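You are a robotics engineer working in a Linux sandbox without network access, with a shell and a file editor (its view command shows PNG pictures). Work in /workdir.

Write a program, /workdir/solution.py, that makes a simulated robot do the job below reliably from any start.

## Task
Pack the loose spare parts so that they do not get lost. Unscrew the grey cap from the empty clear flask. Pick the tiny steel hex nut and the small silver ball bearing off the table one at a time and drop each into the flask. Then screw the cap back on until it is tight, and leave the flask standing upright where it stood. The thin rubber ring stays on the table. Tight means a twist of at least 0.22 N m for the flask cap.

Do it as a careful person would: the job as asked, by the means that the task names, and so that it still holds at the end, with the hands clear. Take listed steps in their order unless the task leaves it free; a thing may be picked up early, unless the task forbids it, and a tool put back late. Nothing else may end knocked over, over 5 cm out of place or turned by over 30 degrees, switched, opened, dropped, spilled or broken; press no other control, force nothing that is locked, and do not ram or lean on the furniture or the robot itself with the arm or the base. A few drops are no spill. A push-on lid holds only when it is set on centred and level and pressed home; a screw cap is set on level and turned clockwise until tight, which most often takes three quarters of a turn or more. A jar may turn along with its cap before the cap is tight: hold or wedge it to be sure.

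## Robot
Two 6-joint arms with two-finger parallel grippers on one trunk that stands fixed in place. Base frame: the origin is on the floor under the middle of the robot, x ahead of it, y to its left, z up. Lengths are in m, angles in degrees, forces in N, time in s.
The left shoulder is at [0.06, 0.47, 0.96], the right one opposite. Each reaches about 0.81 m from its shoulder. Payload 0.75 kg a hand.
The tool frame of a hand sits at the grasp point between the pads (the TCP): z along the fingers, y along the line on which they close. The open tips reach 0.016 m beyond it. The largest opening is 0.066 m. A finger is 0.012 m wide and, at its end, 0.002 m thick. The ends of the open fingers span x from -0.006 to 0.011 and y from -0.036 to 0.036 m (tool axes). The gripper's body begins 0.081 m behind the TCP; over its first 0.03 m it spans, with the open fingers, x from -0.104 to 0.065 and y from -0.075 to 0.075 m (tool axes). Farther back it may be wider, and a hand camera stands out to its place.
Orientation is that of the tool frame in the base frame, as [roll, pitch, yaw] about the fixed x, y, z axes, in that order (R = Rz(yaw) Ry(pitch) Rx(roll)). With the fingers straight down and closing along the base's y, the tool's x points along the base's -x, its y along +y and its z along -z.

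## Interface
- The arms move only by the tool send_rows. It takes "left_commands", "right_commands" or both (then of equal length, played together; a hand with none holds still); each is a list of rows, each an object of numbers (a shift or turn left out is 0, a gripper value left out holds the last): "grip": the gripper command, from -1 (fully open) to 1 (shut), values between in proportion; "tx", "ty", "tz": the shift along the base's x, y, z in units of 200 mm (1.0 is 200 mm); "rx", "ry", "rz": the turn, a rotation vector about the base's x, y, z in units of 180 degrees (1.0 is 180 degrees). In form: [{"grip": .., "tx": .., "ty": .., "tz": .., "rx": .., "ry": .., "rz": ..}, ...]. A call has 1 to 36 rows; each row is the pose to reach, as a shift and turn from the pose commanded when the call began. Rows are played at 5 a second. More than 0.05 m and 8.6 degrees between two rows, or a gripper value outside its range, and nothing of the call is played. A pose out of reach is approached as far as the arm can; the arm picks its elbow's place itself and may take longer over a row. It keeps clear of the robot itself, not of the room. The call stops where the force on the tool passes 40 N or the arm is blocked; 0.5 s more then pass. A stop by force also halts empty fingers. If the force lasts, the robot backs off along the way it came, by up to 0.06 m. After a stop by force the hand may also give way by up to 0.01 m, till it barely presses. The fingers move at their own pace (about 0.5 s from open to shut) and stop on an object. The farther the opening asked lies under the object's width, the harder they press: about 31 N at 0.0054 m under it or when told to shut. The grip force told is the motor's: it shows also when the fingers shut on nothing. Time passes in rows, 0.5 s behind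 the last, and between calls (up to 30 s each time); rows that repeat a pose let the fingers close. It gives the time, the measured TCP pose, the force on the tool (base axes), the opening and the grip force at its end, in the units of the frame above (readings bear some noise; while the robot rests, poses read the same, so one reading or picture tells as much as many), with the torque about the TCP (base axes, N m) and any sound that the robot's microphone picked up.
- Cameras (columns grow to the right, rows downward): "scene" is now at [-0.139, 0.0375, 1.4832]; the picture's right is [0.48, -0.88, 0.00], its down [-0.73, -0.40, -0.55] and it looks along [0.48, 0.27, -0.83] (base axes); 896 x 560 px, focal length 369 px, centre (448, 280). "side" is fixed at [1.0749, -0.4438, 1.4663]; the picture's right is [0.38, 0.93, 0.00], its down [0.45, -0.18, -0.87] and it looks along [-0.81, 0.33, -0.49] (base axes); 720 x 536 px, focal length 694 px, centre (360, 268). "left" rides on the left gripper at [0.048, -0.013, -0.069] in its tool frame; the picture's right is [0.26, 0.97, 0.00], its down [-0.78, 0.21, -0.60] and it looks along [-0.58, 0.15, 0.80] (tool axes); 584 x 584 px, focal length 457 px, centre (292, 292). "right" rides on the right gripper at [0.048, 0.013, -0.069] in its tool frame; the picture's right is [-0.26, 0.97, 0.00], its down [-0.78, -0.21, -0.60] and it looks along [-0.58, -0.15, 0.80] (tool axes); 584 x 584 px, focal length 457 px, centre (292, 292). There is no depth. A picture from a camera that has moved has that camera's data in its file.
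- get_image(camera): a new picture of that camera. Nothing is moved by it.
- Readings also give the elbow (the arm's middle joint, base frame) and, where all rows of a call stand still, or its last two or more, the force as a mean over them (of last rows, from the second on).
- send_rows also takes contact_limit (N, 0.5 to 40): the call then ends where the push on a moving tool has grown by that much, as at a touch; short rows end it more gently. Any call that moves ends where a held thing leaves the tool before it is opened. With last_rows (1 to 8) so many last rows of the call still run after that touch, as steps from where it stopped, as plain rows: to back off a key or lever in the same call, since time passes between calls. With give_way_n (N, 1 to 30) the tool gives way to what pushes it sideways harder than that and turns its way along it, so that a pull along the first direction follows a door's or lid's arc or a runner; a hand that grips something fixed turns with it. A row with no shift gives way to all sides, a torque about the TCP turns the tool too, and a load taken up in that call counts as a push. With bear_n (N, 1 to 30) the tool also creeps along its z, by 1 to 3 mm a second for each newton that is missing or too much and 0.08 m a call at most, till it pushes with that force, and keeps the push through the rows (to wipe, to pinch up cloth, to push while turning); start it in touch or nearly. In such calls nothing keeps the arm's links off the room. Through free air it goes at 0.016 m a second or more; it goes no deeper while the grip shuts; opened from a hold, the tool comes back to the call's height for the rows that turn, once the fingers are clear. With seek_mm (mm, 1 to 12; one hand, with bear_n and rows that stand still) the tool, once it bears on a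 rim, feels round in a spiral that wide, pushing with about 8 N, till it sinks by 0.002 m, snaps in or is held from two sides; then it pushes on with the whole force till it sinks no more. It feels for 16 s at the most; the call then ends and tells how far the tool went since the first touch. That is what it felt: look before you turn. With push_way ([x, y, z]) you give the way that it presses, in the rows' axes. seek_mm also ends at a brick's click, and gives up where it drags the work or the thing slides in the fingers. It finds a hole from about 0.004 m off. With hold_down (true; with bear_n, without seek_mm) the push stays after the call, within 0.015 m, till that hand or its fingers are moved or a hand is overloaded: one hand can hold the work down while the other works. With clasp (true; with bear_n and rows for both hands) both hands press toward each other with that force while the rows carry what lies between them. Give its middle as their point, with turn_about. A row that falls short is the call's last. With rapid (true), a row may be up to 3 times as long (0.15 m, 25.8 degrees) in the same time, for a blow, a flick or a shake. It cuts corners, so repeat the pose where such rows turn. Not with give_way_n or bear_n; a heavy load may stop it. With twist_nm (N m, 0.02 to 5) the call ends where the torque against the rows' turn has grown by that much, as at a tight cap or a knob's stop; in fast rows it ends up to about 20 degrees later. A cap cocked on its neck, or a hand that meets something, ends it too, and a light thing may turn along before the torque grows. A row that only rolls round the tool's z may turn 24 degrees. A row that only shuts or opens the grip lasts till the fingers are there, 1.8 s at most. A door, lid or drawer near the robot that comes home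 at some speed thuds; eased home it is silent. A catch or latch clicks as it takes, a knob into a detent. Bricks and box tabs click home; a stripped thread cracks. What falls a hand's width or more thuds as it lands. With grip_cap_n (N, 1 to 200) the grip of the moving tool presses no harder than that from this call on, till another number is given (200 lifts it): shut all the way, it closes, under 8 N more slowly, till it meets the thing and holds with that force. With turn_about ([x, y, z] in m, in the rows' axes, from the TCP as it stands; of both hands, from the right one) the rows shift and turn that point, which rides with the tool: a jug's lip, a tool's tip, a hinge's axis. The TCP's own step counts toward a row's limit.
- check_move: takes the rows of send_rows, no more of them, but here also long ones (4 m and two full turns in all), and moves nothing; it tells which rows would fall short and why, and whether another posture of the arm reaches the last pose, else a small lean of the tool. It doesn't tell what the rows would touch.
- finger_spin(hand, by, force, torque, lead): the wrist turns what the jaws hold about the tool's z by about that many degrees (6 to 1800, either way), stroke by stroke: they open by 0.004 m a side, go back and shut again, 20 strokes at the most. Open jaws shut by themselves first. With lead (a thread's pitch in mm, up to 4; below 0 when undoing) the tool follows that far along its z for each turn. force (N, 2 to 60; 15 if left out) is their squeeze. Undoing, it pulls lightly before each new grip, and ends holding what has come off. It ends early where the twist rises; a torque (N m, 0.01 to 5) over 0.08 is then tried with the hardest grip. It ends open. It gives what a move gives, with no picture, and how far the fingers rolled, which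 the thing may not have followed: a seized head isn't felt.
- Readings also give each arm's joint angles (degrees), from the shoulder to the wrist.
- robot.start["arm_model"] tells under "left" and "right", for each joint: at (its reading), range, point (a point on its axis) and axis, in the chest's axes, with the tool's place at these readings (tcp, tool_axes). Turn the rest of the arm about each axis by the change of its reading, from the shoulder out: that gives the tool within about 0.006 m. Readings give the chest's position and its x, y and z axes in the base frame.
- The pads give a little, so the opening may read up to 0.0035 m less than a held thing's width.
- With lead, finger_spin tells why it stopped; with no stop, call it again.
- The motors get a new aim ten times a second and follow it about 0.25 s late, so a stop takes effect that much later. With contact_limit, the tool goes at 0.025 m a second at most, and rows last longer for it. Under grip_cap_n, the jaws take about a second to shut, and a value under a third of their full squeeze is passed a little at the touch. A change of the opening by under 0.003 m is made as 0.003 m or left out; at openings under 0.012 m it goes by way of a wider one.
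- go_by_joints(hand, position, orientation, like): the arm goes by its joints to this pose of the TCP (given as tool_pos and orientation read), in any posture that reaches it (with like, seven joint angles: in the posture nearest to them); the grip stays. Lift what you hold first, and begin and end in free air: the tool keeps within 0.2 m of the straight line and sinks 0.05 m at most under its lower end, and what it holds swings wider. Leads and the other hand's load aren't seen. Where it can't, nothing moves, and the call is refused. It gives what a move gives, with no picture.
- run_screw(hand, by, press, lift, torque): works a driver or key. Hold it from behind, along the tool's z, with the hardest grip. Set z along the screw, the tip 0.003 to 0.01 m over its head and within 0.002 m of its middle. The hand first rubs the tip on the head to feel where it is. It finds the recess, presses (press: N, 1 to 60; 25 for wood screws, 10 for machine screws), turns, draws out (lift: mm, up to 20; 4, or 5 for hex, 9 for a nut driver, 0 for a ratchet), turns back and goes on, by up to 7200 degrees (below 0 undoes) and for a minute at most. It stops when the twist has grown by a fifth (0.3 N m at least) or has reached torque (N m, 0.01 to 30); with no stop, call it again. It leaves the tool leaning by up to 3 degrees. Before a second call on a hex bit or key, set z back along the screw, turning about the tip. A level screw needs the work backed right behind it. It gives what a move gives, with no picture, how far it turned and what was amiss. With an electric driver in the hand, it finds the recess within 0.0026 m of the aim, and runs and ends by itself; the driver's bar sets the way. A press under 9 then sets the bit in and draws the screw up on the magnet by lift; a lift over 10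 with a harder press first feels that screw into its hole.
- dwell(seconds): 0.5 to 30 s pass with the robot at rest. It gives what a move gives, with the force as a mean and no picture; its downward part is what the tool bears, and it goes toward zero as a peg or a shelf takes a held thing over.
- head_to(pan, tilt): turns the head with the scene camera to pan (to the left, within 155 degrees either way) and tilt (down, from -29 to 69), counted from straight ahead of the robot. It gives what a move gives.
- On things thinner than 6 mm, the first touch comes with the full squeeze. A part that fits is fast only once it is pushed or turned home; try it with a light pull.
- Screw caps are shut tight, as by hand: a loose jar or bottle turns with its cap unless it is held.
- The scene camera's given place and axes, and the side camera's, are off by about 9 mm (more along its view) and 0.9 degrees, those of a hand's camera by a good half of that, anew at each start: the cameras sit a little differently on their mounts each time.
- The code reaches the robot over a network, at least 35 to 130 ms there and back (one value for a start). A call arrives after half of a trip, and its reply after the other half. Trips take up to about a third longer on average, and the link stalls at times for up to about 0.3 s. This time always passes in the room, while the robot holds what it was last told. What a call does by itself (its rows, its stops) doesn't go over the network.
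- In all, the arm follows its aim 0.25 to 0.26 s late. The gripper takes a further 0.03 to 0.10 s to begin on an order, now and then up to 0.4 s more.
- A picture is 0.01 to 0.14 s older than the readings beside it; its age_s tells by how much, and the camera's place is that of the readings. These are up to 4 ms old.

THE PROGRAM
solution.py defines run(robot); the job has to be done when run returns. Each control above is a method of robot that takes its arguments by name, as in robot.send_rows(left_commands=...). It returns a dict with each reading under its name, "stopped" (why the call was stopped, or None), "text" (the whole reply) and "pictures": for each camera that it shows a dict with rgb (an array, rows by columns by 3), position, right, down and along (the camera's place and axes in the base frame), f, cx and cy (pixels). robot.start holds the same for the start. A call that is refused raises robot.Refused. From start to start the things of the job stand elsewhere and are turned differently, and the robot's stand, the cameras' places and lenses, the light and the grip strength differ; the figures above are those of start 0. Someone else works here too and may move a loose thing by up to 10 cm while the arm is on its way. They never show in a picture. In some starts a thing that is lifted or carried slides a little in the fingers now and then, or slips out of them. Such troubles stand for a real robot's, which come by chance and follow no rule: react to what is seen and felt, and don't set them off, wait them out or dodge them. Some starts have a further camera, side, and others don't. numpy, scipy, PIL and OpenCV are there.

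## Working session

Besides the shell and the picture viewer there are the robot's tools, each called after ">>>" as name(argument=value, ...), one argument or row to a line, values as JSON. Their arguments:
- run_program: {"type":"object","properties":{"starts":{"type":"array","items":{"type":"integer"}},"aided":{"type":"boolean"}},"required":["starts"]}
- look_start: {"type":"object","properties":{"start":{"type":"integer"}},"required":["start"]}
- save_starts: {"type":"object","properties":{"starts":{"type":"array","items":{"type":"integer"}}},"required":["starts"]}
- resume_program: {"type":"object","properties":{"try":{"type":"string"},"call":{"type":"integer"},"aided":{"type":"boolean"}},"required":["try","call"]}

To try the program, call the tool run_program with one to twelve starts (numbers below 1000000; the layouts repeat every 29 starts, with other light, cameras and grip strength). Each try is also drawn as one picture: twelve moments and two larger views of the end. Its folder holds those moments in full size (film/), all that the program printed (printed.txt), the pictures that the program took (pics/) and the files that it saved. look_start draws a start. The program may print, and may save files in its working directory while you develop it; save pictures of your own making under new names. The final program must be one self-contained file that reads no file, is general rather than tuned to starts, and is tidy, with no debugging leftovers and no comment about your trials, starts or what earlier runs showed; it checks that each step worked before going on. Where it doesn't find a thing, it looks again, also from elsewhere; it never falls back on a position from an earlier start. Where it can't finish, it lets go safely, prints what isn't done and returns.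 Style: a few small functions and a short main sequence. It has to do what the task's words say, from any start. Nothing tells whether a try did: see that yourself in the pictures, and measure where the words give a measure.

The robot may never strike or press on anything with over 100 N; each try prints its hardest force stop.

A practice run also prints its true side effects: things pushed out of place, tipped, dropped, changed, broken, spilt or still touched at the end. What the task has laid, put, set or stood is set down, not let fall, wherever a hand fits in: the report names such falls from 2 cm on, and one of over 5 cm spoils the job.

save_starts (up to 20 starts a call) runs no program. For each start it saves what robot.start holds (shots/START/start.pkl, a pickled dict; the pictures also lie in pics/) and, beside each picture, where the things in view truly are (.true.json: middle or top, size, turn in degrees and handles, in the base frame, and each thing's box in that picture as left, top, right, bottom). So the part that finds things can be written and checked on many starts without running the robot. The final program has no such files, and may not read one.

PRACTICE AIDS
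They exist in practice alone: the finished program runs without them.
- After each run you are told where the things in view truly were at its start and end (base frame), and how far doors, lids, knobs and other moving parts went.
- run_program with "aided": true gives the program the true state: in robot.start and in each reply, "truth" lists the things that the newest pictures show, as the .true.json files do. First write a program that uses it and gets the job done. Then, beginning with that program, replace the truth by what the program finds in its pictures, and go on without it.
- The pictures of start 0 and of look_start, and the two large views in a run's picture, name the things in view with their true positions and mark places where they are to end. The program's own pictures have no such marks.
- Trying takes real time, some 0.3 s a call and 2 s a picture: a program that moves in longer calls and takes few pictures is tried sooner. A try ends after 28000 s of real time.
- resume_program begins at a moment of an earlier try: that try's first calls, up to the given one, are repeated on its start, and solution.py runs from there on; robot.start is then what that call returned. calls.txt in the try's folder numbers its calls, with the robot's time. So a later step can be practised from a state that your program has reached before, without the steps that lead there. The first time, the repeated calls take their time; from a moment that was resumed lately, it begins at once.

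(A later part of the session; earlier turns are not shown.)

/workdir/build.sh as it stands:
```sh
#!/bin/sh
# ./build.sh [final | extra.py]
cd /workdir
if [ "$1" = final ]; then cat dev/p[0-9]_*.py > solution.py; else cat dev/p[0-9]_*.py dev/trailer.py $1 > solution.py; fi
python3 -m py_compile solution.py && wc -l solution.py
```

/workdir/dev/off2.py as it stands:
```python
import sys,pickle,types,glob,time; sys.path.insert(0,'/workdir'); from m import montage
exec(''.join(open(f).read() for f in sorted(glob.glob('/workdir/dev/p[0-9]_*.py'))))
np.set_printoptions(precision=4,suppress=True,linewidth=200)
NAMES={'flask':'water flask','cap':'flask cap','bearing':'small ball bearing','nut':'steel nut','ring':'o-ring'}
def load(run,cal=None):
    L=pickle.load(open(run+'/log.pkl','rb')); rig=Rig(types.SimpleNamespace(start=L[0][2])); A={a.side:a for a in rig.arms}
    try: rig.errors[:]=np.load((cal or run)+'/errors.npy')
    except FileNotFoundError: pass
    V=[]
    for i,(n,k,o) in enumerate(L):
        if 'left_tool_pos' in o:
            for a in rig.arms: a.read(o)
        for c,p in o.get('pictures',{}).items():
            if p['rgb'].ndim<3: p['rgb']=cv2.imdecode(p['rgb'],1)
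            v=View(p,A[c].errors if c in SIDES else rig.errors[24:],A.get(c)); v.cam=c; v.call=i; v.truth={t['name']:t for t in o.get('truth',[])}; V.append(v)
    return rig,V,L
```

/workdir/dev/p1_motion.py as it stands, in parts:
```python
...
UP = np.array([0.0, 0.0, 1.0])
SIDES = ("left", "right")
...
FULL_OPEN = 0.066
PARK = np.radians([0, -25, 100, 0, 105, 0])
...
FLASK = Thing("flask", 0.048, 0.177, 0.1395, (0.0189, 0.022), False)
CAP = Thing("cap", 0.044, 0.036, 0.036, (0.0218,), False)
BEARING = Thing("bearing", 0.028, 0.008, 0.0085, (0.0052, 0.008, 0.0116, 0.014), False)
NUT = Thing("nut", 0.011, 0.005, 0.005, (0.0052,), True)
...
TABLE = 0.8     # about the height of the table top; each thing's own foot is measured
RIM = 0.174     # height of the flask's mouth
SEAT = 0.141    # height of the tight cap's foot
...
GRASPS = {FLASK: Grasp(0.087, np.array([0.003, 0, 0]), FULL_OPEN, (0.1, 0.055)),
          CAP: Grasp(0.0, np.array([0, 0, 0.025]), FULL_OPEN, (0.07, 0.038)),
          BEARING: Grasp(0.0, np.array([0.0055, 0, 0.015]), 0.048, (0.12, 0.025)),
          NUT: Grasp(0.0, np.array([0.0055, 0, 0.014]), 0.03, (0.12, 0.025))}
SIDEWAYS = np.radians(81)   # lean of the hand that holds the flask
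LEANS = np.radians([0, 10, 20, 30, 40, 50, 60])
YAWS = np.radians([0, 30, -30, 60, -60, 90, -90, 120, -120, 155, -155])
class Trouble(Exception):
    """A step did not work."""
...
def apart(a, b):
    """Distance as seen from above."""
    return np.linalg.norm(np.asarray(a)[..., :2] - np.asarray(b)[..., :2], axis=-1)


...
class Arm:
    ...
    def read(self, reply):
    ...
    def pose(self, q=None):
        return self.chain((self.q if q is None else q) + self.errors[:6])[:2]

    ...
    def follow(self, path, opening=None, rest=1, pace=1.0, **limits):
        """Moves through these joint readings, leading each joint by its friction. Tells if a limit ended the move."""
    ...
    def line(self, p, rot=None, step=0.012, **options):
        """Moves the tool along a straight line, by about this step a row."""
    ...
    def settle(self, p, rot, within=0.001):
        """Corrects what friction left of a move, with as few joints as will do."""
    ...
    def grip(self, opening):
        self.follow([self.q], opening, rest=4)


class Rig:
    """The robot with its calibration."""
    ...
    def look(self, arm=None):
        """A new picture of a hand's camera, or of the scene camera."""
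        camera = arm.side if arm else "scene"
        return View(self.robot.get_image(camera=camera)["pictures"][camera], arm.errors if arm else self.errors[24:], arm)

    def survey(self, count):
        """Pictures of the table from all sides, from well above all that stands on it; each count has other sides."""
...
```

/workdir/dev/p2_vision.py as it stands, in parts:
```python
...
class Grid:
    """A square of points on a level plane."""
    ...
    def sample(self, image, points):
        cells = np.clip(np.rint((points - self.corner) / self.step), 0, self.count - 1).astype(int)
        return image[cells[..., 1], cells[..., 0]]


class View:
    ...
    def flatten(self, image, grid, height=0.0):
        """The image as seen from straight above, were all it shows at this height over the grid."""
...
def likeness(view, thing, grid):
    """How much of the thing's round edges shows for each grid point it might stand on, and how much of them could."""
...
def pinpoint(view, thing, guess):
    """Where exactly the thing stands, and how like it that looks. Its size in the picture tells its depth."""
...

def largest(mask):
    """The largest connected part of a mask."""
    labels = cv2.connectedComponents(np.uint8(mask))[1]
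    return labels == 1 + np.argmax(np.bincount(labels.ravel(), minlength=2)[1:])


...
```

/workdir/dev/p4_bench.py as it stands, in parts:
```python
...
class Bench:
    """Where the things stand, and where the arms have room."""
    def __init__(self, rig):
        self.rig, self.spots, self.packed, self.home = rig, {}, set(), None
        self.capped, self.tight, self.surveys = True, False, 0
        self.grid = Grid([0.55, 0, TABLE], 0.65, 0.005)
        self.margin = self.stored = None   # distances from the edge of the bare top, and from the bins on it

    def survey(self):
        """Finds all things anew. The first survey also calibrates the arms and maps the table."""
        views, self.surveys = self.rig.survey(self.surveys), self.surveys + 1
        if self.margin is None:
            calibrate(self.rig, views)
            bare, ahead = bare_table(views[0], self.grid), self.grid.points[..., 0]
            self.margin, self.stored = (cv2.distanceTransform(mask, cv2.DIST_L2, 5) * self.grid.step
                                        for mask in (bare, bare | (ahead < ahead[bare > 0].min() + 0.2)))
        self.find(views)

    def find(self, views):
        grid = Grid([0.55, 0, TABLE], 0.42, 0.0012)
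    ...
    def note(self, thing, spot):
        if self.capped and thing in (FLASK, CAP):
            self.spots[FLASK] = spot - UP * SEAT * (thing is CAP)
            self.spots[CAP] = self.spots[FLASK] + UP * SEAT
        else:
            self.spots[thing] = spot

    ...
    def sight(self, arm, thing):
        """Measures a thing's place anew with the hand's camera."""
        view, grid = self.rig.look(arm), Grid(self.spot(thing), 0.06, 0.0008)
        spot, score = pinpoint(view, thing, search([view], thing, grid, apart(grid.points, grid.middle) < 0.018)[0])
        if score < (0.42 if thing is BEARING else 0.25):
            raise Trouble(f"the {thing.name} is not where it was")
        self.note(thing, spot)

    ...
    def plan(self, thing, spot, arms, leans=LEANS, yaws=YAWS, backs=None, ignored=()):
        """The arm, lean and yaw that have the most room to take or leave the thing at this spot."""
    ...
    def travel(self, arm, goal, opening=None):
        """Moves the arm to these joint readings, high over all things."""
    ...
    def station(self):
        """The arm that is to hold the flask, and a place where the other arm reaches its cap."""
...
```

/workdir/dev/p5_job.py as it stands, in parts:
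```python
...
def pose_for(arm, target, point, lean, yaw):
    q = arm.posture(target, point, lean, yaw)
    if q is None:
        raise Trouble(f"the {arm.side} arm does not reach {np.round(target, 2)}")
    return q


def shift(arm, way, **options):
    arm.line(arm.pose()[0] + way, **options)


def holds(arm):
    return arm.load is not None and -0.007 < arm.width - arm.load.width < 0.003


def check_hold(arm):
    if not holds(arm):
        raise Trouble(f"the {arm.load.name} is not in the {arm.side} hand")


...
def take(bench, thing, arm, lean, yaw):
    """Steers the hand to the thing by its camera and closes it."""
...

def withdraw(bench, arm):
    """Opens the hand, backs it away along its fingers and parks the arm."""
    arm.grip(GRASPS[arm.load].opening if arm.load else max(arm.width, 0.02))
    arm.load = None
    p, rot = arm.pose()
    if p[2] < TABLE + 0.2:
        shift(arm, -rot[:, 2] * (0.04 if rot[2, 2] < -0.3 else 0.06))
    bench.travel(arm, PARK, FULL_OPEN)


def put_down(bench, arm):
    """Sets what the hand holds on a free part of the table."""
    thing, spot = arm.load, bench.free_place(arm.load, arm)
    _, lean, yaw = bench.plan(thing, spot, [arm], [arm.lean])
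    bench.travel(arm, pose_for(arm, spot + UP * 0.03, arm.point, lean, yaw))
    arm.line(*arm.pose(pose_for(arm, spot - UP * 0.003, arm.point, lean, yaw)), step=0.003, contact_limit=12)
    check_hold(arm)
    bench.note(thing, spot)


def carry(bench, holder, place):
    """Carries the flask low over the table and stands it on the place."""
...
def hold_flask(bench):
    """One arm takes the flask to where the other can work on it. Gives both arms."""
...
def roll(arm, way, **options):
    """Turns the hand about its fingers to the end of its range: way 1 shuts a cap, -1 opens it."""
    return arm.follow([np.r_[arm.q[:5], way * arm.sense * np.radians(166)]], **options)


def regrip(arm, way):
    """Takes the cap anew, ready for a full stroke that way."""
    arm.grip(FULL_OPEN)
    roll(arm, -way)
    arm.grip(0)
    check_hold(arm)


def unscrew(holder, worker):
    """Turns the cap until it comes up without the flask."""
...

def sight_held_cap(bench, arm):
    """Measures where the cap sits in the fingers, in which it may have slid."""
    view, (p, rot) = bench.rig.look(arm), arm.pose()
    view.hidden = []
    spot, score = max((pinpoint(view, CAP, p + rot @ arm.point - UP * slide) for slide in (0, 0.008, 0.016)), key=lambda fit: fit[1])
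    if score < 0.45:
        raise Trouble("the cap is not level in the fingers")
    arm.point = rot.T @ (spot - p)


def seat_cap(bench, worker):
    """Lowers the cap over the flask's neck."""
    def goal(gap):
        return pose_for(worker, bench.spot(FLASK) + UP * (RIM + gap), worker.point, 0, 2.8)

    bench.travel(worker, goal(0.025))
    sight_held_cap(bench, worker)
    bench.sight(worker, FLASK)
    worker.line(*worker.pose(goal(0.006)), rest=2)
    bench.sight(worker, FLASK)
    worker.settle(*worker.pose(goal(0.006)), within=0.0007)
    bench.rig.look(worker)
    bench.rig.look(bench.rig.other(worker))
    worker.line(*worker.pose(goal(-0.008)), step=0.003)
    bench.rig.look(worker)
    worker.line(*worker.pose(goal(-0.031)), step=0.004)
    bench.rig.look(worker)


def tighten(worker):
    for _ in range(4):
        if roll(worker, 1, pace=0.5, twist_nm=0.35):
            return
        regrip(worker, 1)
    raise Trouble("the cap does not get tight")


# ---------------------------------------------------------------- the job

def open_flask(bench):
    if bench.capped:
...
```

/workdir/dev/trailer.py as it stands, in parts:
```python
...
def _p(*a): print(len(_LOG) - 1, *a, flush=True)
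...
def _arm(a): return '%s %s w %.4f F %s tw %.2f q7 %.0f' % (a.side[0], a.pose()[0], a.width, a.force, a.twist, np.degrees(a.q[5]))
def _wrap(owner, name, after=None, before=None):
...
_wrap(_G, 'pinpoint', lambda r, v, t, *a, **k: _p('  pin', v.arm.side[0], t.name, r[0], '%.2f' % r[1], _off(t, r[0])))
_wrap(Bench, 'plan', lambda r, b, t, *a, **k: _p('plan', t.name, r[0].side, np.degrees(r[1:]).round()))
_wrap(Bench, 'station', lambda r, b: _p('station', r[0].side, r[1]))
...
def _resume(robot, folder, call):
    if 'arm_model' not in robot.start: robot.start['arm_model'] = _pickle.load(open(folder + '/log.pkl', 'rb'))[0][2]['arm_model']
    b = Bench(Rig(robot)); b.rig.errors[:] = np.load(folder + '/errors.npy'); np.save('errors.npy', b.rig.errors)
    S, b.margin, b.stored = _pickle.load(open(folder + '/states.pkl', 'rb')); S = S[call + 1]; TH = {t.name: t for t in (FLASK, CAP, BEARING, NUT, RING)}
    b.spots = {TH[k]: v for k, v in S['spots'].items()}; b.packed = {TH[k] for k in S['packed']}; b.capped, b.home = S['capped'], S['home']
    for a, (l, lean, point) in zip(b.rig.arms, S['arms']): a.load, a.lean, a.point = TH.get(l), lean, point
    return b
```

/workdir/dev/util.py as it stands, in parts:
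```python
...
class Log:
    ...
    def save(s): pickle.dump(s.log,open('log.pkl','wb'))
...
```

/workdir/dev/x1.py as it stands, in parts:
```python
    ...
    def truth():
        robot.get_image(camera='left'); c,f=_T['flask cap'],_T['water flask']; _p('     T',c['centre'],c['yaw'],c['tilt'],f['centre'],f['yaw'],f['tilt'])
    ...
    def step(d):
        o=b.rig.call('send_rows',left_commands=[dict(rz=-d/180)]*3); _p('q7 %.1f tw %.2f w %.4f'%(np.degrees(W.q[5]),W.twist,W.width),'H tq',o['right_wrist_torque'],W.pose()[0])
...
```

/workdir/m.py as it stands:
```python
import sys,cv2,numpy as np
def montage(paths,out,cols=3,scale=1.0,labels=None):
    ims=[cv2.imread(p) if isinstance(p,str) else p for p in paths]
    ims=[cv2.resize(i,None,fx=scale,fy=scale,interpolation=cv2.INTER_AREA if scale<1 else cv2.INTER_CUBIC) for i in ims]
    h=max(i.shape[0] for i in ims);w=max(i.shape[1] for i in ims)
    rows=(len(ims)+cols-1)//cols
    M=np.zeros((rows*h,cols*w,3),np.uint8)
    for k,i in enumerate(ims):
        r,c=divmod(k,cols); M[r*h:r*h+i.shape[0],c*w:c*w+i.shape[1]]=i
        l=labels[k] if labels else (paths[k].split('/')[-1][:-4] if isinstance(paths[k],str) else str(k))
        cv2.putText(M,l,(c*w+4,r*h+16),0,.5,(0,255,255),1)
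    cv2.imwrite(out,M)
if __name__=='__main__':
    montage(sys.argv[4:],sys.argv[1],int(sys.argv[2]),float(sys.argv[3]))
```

```bash
cd /workdir && cat > dev/t19.py <<'E'
exec(open('/workdir/dev/off2.py').read())
from PIL import Image
rig,V,L=load('runs/012_start0')
fs=[]
for v in V:
    if v.call in (127,128,130,133,134,136,138,142,103,104,102,101) or 100<v.call<105:
        Image.fromarray(v.rgb).save(f'v/c{v.call}.png'); print(v.call,v.cam)
E
python3 dev/t19.py; python3 m.py v/a.png 3 0.9 v/c127.png v/c130.png v/c133.png v/c136.png v/c138.png v/c142.png
```

```text
103 left
127 left
128 left
130 left
133 left
134 right
136 left
138 left
142 left
```

View /workdir/v/a.png

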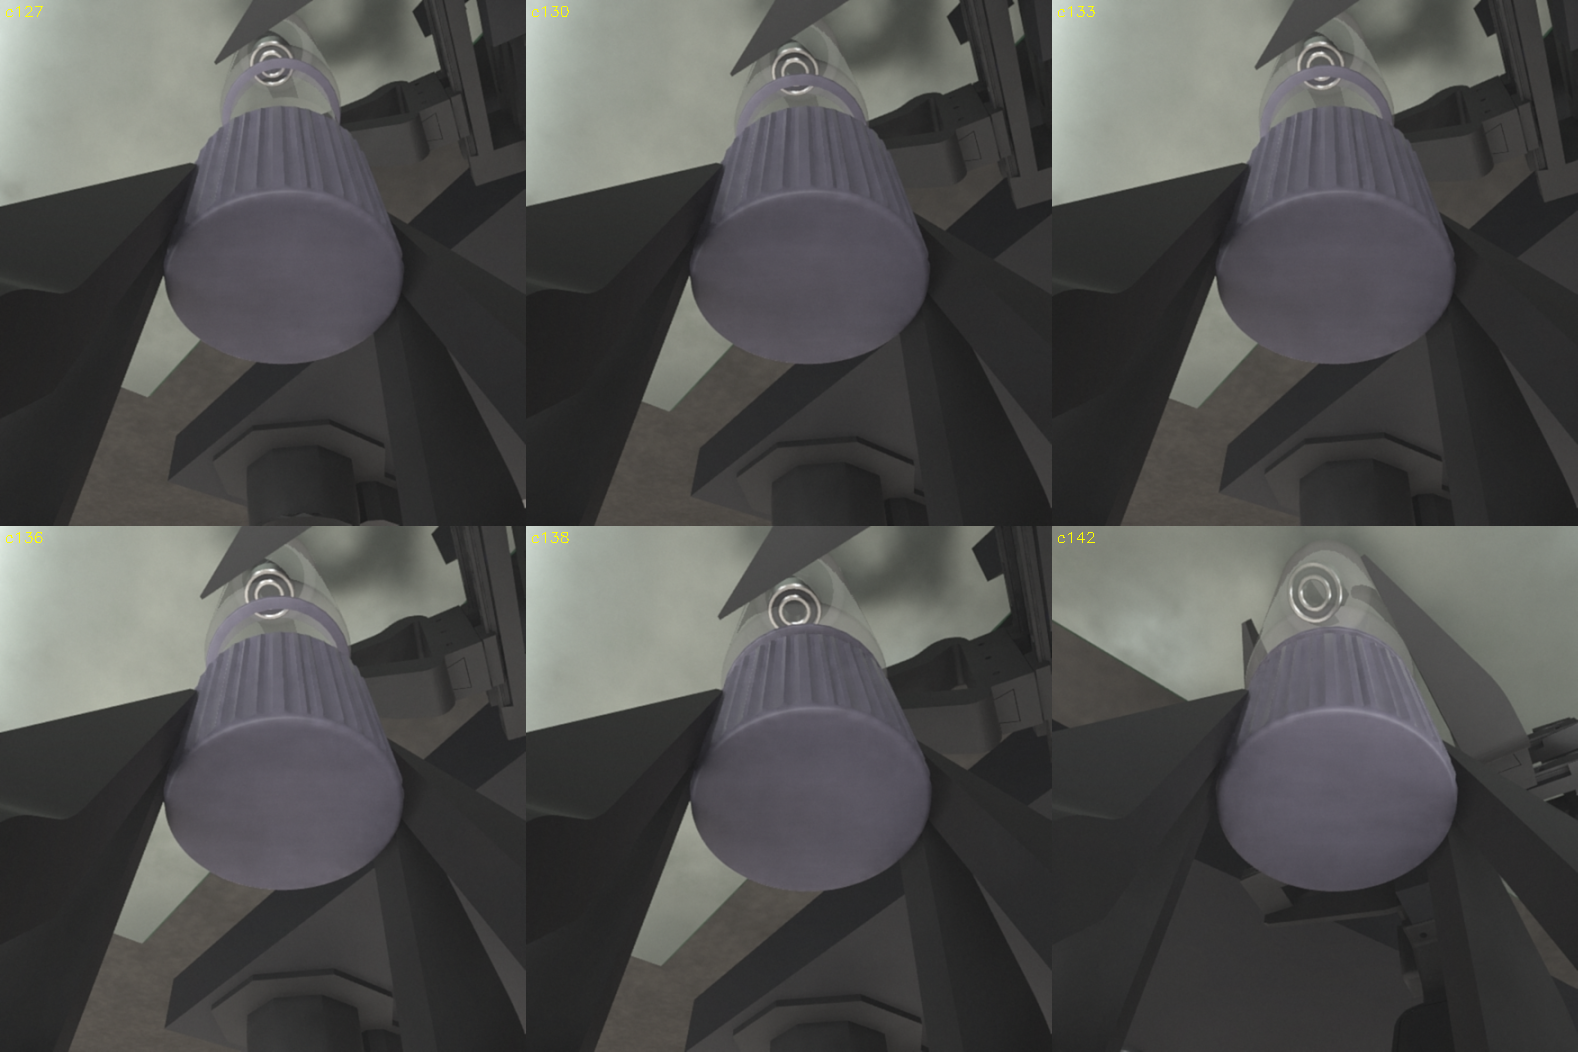

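```bash
cd /workdir && cat > dev/t19.py <<'E'
exec(open('/workdir/dev/off2.py').read())
from PIL import Image
rig,V,L=load('runs/012_start0')
for v in V:
    if v.call>70: Image.fromarray(v.rgb).save(f'v/c{v.call}.png'); print(v.call,v.cam,end='; ')
print()
for r in sorted(glob.glob('runs/*/log.pkl')):
    try: L=pickle.load(open(r,'rb'))
    except Exception as e: continue
    print(r,[max(o.get(s+'_grasp_force',0) for n,k,o in L) for s in SIDES])
E
python3 dev/t19.py; python3 m.py v/a.png 3 0.9 v/c134.png v/c111.png v/c103.png v/c100.png v/c83.png v/c85.png
```

```text
72 left; 79 left; 81 left; 84 left; 86 left; 90 left; 92 left; 98 left; 100 left; 103 left; 105 left; 109 right; 111 right; 116 left; 118 left; 127 left; 128 left; 130 left; 133 left; 134 right; 136 left; 138 left; 142 left; 
runs/004_start0/log.pkl [0.2, 0.2]
runs/004_start6/log.pkl [0.2, 0.2]
runs/005_start0/log.pkl [23.5, 0.3]
runs/006_start0/log.pkl [31.4, 31.6]
runs/007_start0/log.pkl [31.4, 31.7]
runs/008_start0/log.pkl [31.5, 31.0]
runs/009_start0/log.pkl [31.6, 31.6]
runs/010_start13/log.pkl [0.2, 0.2]
runs/010_start19/log.pkl [0.2, 0.2]
runs/010_start22/log.pkl [0.1, 0.2]
runs/010_start4/log.pkl [0.2, 0.2]
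runs/010_start5/log.pkl [0.1, 0.2]
runs/010_start9/log.pkl [0.2, 0.3]
runs/011_start0/log.pkl [31.3, 31.6]
runs/011_start4/log.pkl [33.8, 33.4]
runs/012_start0/log.pkl [31.5, 31.4]
runs/012_start4/log.pkl [33.2, 33.5]
runs/013_start0/log.pkl [31.9, 31.5]
runs/014_start0/log.pkl [31.4, 31.1]
runs/015_start0/log.pkl [31.6, 31.4][ WARN:0@0.044] global loadsave.cpp:275 findDecoder imread_('v/c83.png'): can't open/read file: check file path/integrity
[ WARN:0@0.045] global loadsave.cpp:275 findDecoder imread_('v/c85.png'): can't open/read file: check file path/integrity
Traceback (most recent call last):
  File "/workdir/m.py", line 14, in <module>
    montage(sys.argv[4:],sys.argv[1],int(sys.argv[2]),float(sys.argv[3]))
    ~~~~~~~^^^^^^^^^^^^^^^^^^^^^^^^^^^^^^^^^^^^^^^^^^^^^^^^^^^^^^^^^^^^^^
  File "/workdir/m.py", line 4, in montage
    ims=[cv2.resize(i,None,fx=scale,fy=scale,interpolation=cv2.INTER_AREA if scale<1 else cv2.INTER_CUBIC) for i in ims]
         ~~~~~~~~~~^^^^^^^^^^^^^^^^^^^^^^^^^^^^^^^^^^^^^^^^^^^^^^^^^^^^^^^^^^^^^^^^^^^^^^^^^^^^^^^^^^^^^^^
cv2.error: OpenCV(4.12.0) /io/opencv/modules/imgproc/src/resize.cpp:4208: error: (-215:Assertion failed) !ssize.empty() in function 'resize'
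```

View /workdir/v/a.png

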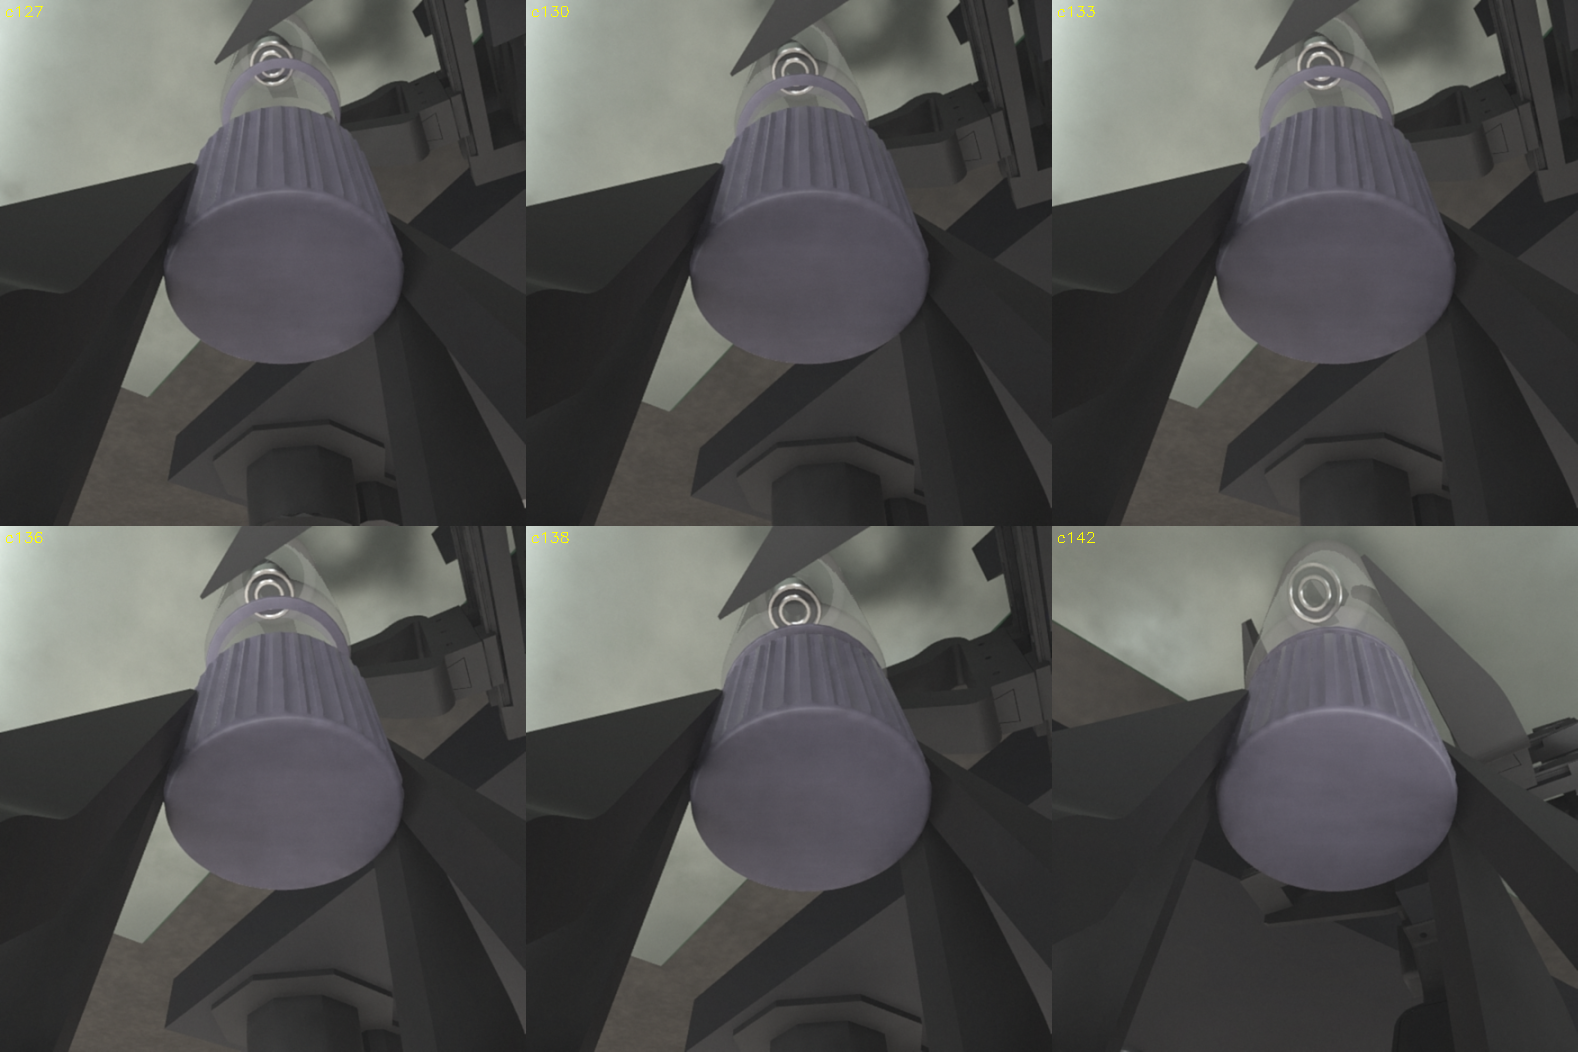

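```bash
cd /workdir && python3 m.py v/a.png 4 0.75 v/c134.png v/c111.png v/c81.png v/c84.png v/c86.png v/c100.png v/c103.png v/c105.png
```

```text
(no output)
```

View /workdir/v/a.png

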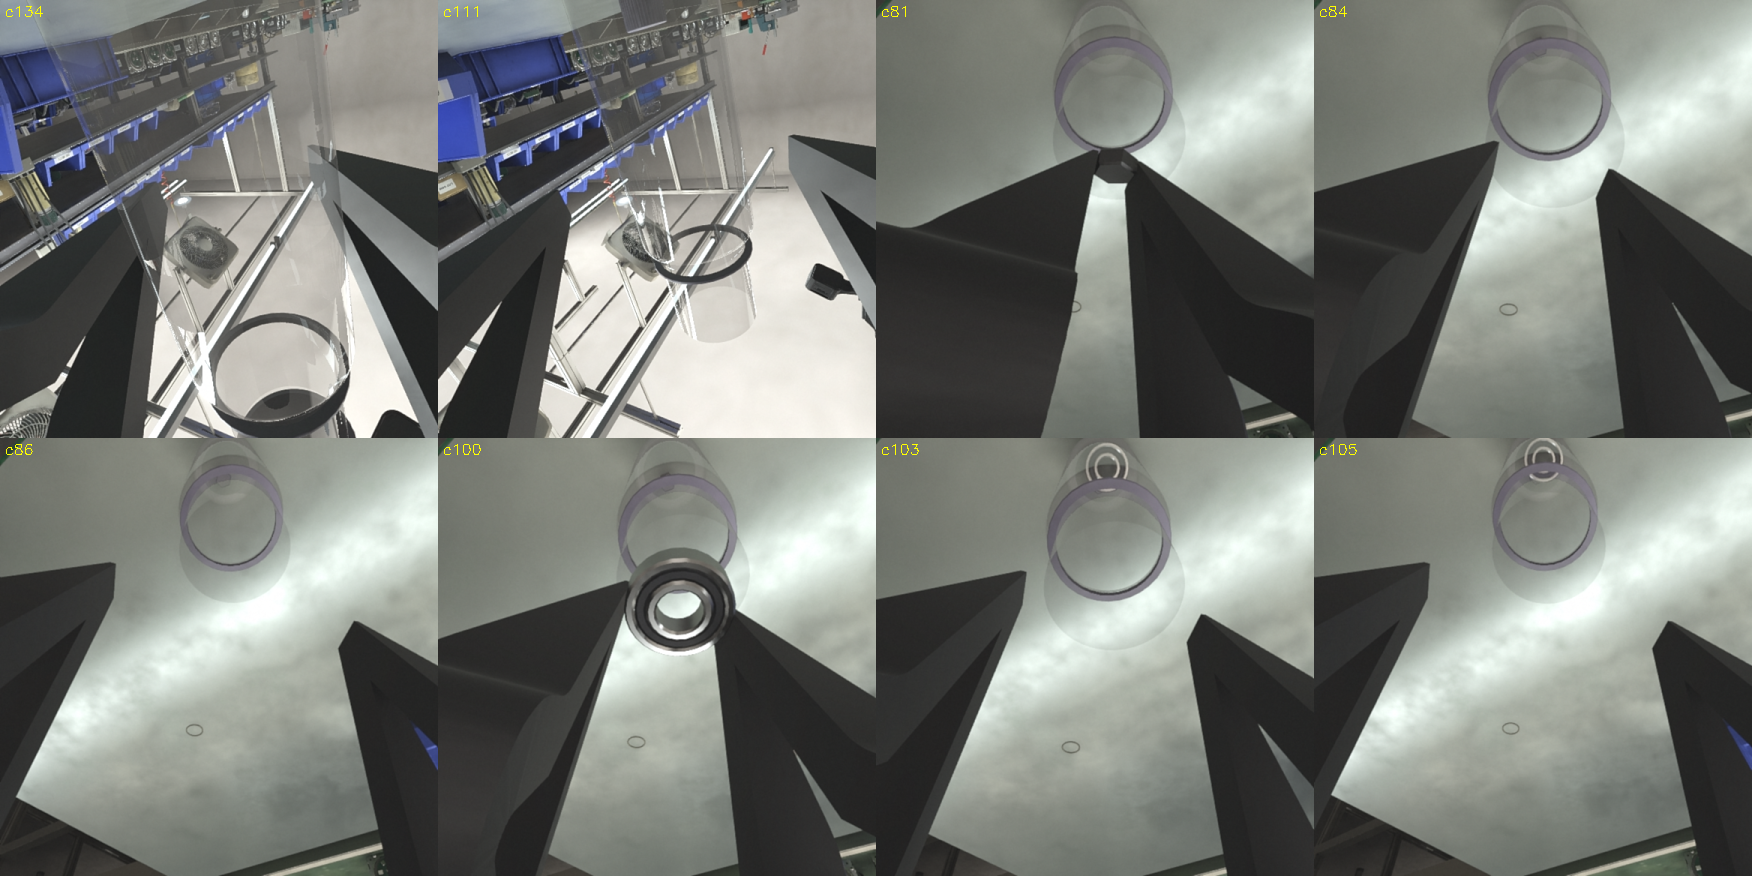

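```bash
cd /workdir && cat > dev/t20.py <<'E'
exec(open('/workdir/dev/off2.py').read())
for run,first,cal in [('runs/012_start0',126,None),('runs/013_start0',0,None),('runs/014_start0',0,None),('runs/012_start4',0,None),('runs/011_start0',0,None)]:
    if run[5:8] in('013','014'):
        L=pickle.load(open(run+'/log.pkl','rb'))
    rig,V,L=load(run,cal)
    for v in V:
        if v.call<first or not v.arm or 'flask cap' not in v.truth: continue
        w=[o for n,k,o in L[:v.call+1] if 'left_tool_pos' in o][-1][v.cam+'_grip_width']
        p,rot=v.arm.pose(v.q); t=v.truth['flask cap']
        if not .039<w<.044 or np.linalg.norm(p-t['centre'])>.03: continue
        v.hidden=[]
        top,score=max((pinpoint(v,CAP,p+rot@[0,0,.025]-UP*s) for s in (0,.008,.016)),key=lambda f:f[1])
        grid=Grid(top,0.035,0.0003); ts=np.linspace(-.007,.007,47); feet=top+ts[:,None]*rot[:,0]
        sc=grid.sample(likeness(v,CAP._replace(level=0),grid)[0],feet); k=sc.argmax()
        print(run[5:],v.call,'top',(rot.T@(top-p)*1e3).round(1),'%.2f'%score,'foot %.1f mm = %.1f deg score %.2f'%(ts[k]*1e3,np.degrees(ts[k]/.036),sc[k]),'second %.2f'%sc[np.abs(ts-ts[k])>.0015].max(),'true tilt',t['tilt'],'tool tilt x %.1f y %.1f'%tuple(np.degrees(rot[2,:2])))
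E
python3 dev/t20.py
```

```text
012_start0 127 top [-1.2 -0.  28.7] 0.56 foot 1.5 mm = 2.4 deg score 0.28 second 0.16 true tilt 3 tool tilt x 0.3 y 0.1
012_start0 128 top [-1.  -0.1 28.7] 0.55 foot 1.5 mm = 2.4 deg score 0.28 second 0.16 true tilt 3 tool tilt x 0.3 y 0.1
012_start0 130 top [-1.5  0.4 28.6] 0.59 foot 1.8 mm = 2.9 deg score 0.26 second 0.18 true tilt 3 tool tilt x 0.1 y -0.1
012_start0 133 top [-1.8  0.4 29. ] 0.58 foot 1.8 mm = 2.9 deg score 0.27 second 0.15 true tilt 3 tool tilt x -0.3 y -0.1
012_start0 136 top [-1.5 -0.2 28.7] 0.61 foot 1.8 mm = 2.9 deg score 0.27 second 0.18 true tilt 3 tool tilt x -0.2 y 0.1
012_start0 138 top [-0.3 -0.2 27.9] 0.65 foot 2.1 mm = 3.4 deg score 0.30 second 0.17 true tilt 0 tool tilt x 0.2 y 0.0
012_start0 142 top [ 0.3  0.2 27.4] 0.71 foot 1.5 mm = 2.4 deg score 0.30 second 0.16 true tilt 0 tool tilt x -0.3 y 0.2
013_start0 9 top [-1.7  0.5 28.6] 0.61 foot 1.8 mm = 2.9 deg score 0.26 second 0.23 true tilt 3 tool tilt x 1.1 y -0.4
013_start0 18 top [-1.2  0.2 28.2] 0.63 foot 1.5 mm = 2.4 deg score 0.28 second 0.13 true tilt 2 tool tilt x 0.7 y -0.3
013_start0 23 top [-0.8  0.  28. ] 0.66 foot 1.2 mm = 1.9 deg score 0.27 second 0.21 true tilt 2 tool tilt x 0.1 y 0.2
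013_start0 29 top [ 0.3 -0.  26.5] 0.66 foot -0.3 mm = -0.5 deg score 0.25 second 0.16 true tilt 3 tool tilt x 1.0 y -0.4
013_start0 36 top [ 0.4  0.2 26.5] 0.66 foot -0.3 mm = -0.5 deg score 0.25 second 0.17 true tilt 3 tool tilt x 1.1 y -0.5
013_start0 46 top [ 0.4 -0.1 26.6] 0.65 foot -0.6 mm = -1.0 deg score 0.27 second 0.13 true tilt 2 tool tilt x 1.1 y -0.4
013_start0 56 top [ 0.7 -0.1 26.4] 0.65 foot -0.9 mm = -1.5 deg score 0.25 second 0.16 true tilt 3 tool tilt x 0.1 y 0.2
013_start0 61 top [ 0.6 -0.6 26.5] 0.65 foot -0.6 mm = -1.0 deg score 0.24 second 0.16 true tilt 3 tool tilt x 0.6 y -0.3
013_start0 68 top [ 0.3  0.5 26.5] 0.46 foot -0.3 mm = -0.5 deg score 0.17 second 0.15 true tilt 13 tool tilt x 1.9 y -0.5
013_start0 70 top [ 1.7  0.5 25.5] 0.46 foot -3.3 mm = -5.3 deg score 0.19 second 0.18 true tilt 12 tool tilt x 1.7 y -1.4
013_start0 74 top [ 1.7 -0.1 25.1] 0.49 foot -3.7 mm = -5.8 deg score 0.19 second 0.16 true tilt 11 tool tilt x 1.8 y -0.7
013_start0 78 top [ 1.8 -0.5 24.7] 0.50 foot -3.7 mm = -5.8 deg score 0.22 second 0.16 true tilt 11 tool tilt x 1.7 y 0.0
013_start0 82 top [ 3.7 -1.1 25.2] 0.51 foot -5.2 mm = -8.2 deg score 0.21 second 0.15 true tilt 10 tool tilt x 1.5 y 0.2
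013_start0 86 top [ 3.2 -1.6 25.4] 0.53 foot -5.2 mm = -8.2 deg score 0.21 second 0.15 true tilt 10 tool tilt x 1.8 y 0.9
013_start0 90 top [ 3.5 -1.9 25.1] 0.55 foot -4.9 mm = -7.8 deg score 0.18 second 0.17 true tilt 10 tool tilt x 2.0 y 1.8
013_start0 92 top [ 3.2 -1.7 25.6] 0.56 foot -5.2 mm = -8.2 deg score 0.17 second 0.17 true tilt 10 tool tilt x 2.1 y 1.9
014_start0 5 top [-0.9  0.3 28.3] 0.58 foot 1.5 mm = 2.4 deg score 0.27 second 0.18 true tilt 3 tool tilt x 0.3 y 0.1
014_start0 7 top [-0.7  0.6 27.1] 0.65 foot 0.3 mm = 0.5 deg score 0.22 second 0.15 true tilt 2 tool tilt x 2.6 y -1.3
014_start0 13 top [ 1.  -0.3 26.4] 0.60 foot -1.2 mm = -1.9 deg score 0.25 second 0.13 true tilt 4 tool tilt x -0.5 y 0.2
014_start0 15 top [ 0.2 -0.3 26.5] 0.66 foot -0.6 mm = -1.0 deg score 0.21 second 0.14 true tilt 3 tool tilt x 2.6 y -0.2
014_start0 24 top [ 1.7 -0.6 25.9] 0.56 foot -2.1 mm = -3.4 deg score 0.24 second 0.12 true tilt 6 tool tilt x 0.4 y -0.2
014_start0 26 top [ 0.6  1.4 26.5] 0.45 foot -1.2 mm = -1.9 deg score 0.15 second 0.13 true tilt 16 tool tilt x 3.6 y -2.2
014_start0 35 top [-1.9  1.7 28.3] 0.41 foot -1.5 mm = -2.4 deg score 0.14 second 0.14 true tilt 20 tool tilt x 0.0 y -0.1
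014_start0 37 top [-2.1  2.3 28.8] 0.40 foot 2.1 mm = 3.4 deg score 0.16 second 0.14 true tilt 22 tool tilt x -0.3 y -0.0
014_start0 44 top [-1.2  1.6 27.6] 0.43 foot 0.3 mm = 0.5 deg score 0.15 second 0.12 true tilt 21 tool tilt x 2.4 y -0.3
```

```bash
cd /workdir && python3 - <<'E'
import re
s=open('dev/p5_job.py').read()
a=s.index('def withdraw(bench, arm):'); b=s.index('def put_down(')
s=s[:a]+'''def let_go(arm):
    """Opens the hand and backs it away along its fingers."""
    arm.grip(GRASPS[arm.load].opening if arm.load else max(arm.width, 0.02))
    arm.load = None
    p, rot = arm.pose()
    if p[2] < TABLE + 0.2:
        shift(arm, -rot[:, 2] * (0.04 if rot[2, 2] < -0.3 else 0.06), rest=2)


def withdraw(bench, arm):
    let_go(arm)
    bench.travel(arm, PARK, FULL_OPEN)


'''+s[b:]
a=s.index('def sight_held_cap(')
s=s[:a]+'''def sight_held_cap(bench, arm):
    """Measures where the cap's foot is in the fingers, and the lean that levels it: it may have slid or swung."""
    view, (p, rot) = bench.rig.look(arm), arm.pose()
    view.hidden = []
    spot, score = max((pinpoint(view, CAP, p + rot @ arm.point - UP * slide) for slide in (0, 0.01)), key=lambda fit: fit[1])
    if score < 0.3:
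        raise Trouble("the cap is askew in the fingers")
    grid, feet = Grid(spot, 0.035, 0.0003), spot + np.linspace(-0.006, 0.006, 41)[:, None] * rot[:, 0]
    foot = feet[grid.sample(likeness(view, CAP._replace(level=0), grid)[0], feet).argmax()]
    axis = rot.T @ (foot - spot - UP * CAP.height)
    arm.point, arm.lean = rot.T @ (foot - p), np.arctan2(axis[0], axis[2])


def seat_cap(bench, worker):
    """Lowers the cap over the flask's neck; where it meets the rim instead, lifts it and tries a little aside."""
    def goal(gap, aside=0):
        return pose_for(worker, bench.spot(FLASK) + UP * (RIM + gap) + aside, worker.point, worker.lean, WOUND)

    def sinks(gap, aside):
        p, rot = worker.pose(goal(gap, aside))
        worker.line(p, rot, step=0.003)
        return worker.pose()[0][2] < p[2] + 0.005

    bench.travel(worker, goal(0.03))
    for aside in ASIDES:
        for gap in 0.015, 0.005:
            check_hold(worker)
            sight_held_cap(bench, worker)
            bench.sight(worker, FLASK)
            worker.line(*worker.pose(goal(gap, aside)), rest=2)
        worker.settle(*worker.pose(goal(0.004, aside)), within=0.0007)
        if sinks(-0.009, aside) and sinks(SEAT - RIM + 0.003, aside):
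            return
        worker.line(*worker.pose(goal(0.02)), step=0.005, rest=2)
    raise Trouble("the cap does not go on the neck")


def tighten(worker):
    """Turns the cap until it stops and still resists a further nudge with well over the twist asked."""
    shift(worker, -UP * 0.003)
    for _ in range(6):
        if roll(worker, 1, pace=0.5, twist_nm=FIRM):
            worker.follow([worker.q + [0, 0, 0, 0, 0, 0.07 * worker.sense]])
            if -worker.twist > FIRM:
                return
        else:
            regrip(worker, 1)
    raise Trouble("the cap does not get tight")


# ---------------------------------------------------------------- the job

def open_flask(bench):
    if bench.capped:
        holder, worker = hold_flask(bench)
        take(bench, CAP, worker, 0, -WOUND)
        unscrew(holder, worker)
        bench.capped = False
        shift(worker, UP * 0.035, step=0.008)
        put_down(bench, worker)
        withdraw(bench, worker)
        withdraw(bench, holder)


def drop_in(bench, arm):
    """Lets the part in the hand fall into the flask's mouth. Tells whether it is then seen on the flask's floor."""
    part = arm.load
    _, lean, yaw = bench.plan(part, bench.spot(FLASK) + UP * (RIM + 0.01), [arm], backs=[0.05], ignored=[FLASK])
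    over = RIM + 0.005 + part.width / 2 * np.sin(abs(lean - arm.lean))

    def goal(back):
        return pose_for(arm, bench.spot(FLASK) + UP * over, arm.point + UP * back, lean, yaw)

    bench.travel(arm, goal(0.04))
    bench.sight(arm, FLASK)
    arm.line(*arm.pose(goal(0.005)), rest=2)
    before = bench.rig.look()
    bench.sight(arm, FLASK)
    arm.settle(*arm.pose(goal(0)))
    check_hold(arm)
    arm.grip(GRASPS[part].opening)
    arm.load = None
    shift(arm, UP * 0.03, opening=FULL_OPEN, rest=2)
    return change(before, bench.rig.look(), bench.spot(FLASK)) > 0.06


def pack(bench, part):
    if bench.capped:
        raise Trouble("the flask is shut")
    if apart(bench.spot(part), bench.spot(FLASK)) > FLASK.width / 2:
        arm, lean, yaw = bench.plan(part, bench.spot(part), bench.rig.arms)
        take(bench, part, arm, lean, yaw)
        shift(arm, UP * 0.03, step=0.008)
        check_hold(arm)
        if not drop_in(bench, arm):
            raise Trouble(f"the {part.name} is not seen in the flask")
        bench.travel(arm, PARK)
    bench.packed.add(part)
    del bench.spots[part]


def close_flask(bench):
    holder, worker = hold_flask(bench)
    if not bench.capped:
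        take(bench, CAP, *bench.plan(CAP, bench.spot(CAP), [worker], [0]))
        shift(worker, UP * 0.03, step=0.008)
        seat_cap(bench, worker)
        bench.capped = True
        bench.note(FLASK, bench.spot(FLASK))
        let_go(worker)
    take(bench, CAP, worker, 0, WOUND)
    tighten(worker)
    withdraw(bench, worker)


def bring_home(bench):
    """Stands the flask where it first stood, and sees that it stays there with the hand open."""
    holder = next((arm for arm in bench.rig.arms if arm.load is FLASK), None)
    if holder is None:
        holder = bench.station()[0]
        take(bench, FLASK, holder, SIDEWAYS, 0)
    carry(bench, holder, bench.home)
    let_go(holder)
    bench.sight(holder, FLASK)
    bench.travel(holder, PARK)
    if apart(bench.spot(FLASK), bench.home) > 0.02:
        raise Trouble("the flask is not at its place")


def recover(bench):
    """Sets down what the hands hold and parks the arms, the one that may hold the flask last."""
    for arm in sorted(bench.rig.arms, key=lambda arm: arm.load is FLASK):
        if holds(arm) and arm.load is not FLASK and not (arm.load is CAP and bench.capped):
            put_down(bench, arm)
        withdraw(bench, arm)


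def attempt(bench, step, *things):
    """Does a step; when it goes wrong, clears the hands, looks at everything anew and tries again."""
    for _ in range(5):
        try:
            if bench.unsure:
                recover(bench)
                bench.survey()
            step(bench, *things)
            return True
        except Trouble as trouble:
            print(f"{trouble}; looking again")
            bench.unsure = True
    return False


def run(robot):
    bench = Bench(Rig(robot))
    steps = {"unscrew the cap": [open_flask], "pack the nut": [pack, NUT], "pack the bearing": [pack, BEARING],
             "screw the cap on tight": [close_flask], "stand the flask at its place": [bring_home]}
    undone = [name for name, step in steps.items() if not attempt(bench, *step)]
    if bench.unsure:
        attempt(bench, recover)
    print("Not done: " + ", ".join(undone) if undone else "The job is done.")
'''
open('dev/p5_job.py','w').write(s)

s=open('dev/p1_motion.py').read()
s=s.replace('''LEANS = np.radians([0, 10''','''WOUND = np.radians(160)     # yaw of the hand that is ready for a full stroke of the cap
FIRM = 0.3                  # N m of twist that count as tight, with a margin for the wrist's friction
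ASIDES = 0.0014 * np.array([[0, 0, 0], [0, 0, 0], [1, 0, 0], [-1, 0, 0], [0, 1, 0], [0, -1, 0]])
LEANS = np.radians([0, 10''')
open('dev/p1_motion.py','w').write(s)

s=open('dev/p2_vision.py').read()
s=s.replace('''def largest(mask):''','''def change(before, after, spot):
    """By how much the flask's floor has changed between two pictures, where it has changed most."""
    grid = Grid(spot + UP * 0.006, 0.04, 0.001)
    ratio = np.log((after.flatten(after.grey, grid) + 10) / (before.flatten(before.grey, grid) + 10))
    return np.abs(cv2.GaussianBlur(ratio - np.median(ratio), (0, 0), 2))[apart(grid.points, spot) < 0.02].max()


def largest(mask):''')
open('dev/p2_vision.py','w').write(s)

s=open('dev/p4_bench.py').read()
s=s.replace("self.capped, self.tight, self.surveys = True, False, 0","self.capped, self.unsure, self.surveys = True, True, 0")
s=s.replace("        self.margin = self.stored = None   # distances from the edge of the bare top, and from the bins on it",
"        self.margin = None   # distance from the edge of the bare top\n        self.stored = np.ones(self.grid.points.shape[:2])   # and from the bins on it")
s=s.replace("        self.find(views)\n","        self.find(views)\n        self.unsure = False\n")
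open('dev/p4_bench.py','w').write(s)

s=open('dev/trailer.py').read()
s=s.replace("_wrap(Bench, 'plan'","_wrap(_G, 'change', lambda r, *a: _p('  change %.3f' % r))\n_wrap(_G, 'sight_held_cap', lambda r, b, a: _p('  held', (a.point * 1e3).round(1), 'lean %.1f' % np.degrees(a.lean)))\n_wrap(_G, 'tighten', lambda r, a: _p('  tight', _arm(a)))\n_wrap(Bench, 'plan'")
s=s.replace("    b.packed = {","    b.unsure = False; b.packed = {").replace("b.capped, b.home = S['capped'], S['home']","b.capped, b.home = S['capped'], S['home']; b.unsure = False")
open('dev/trailer.py','w').write(s)
E
./build.sh
```

```text
980 solution.py
```

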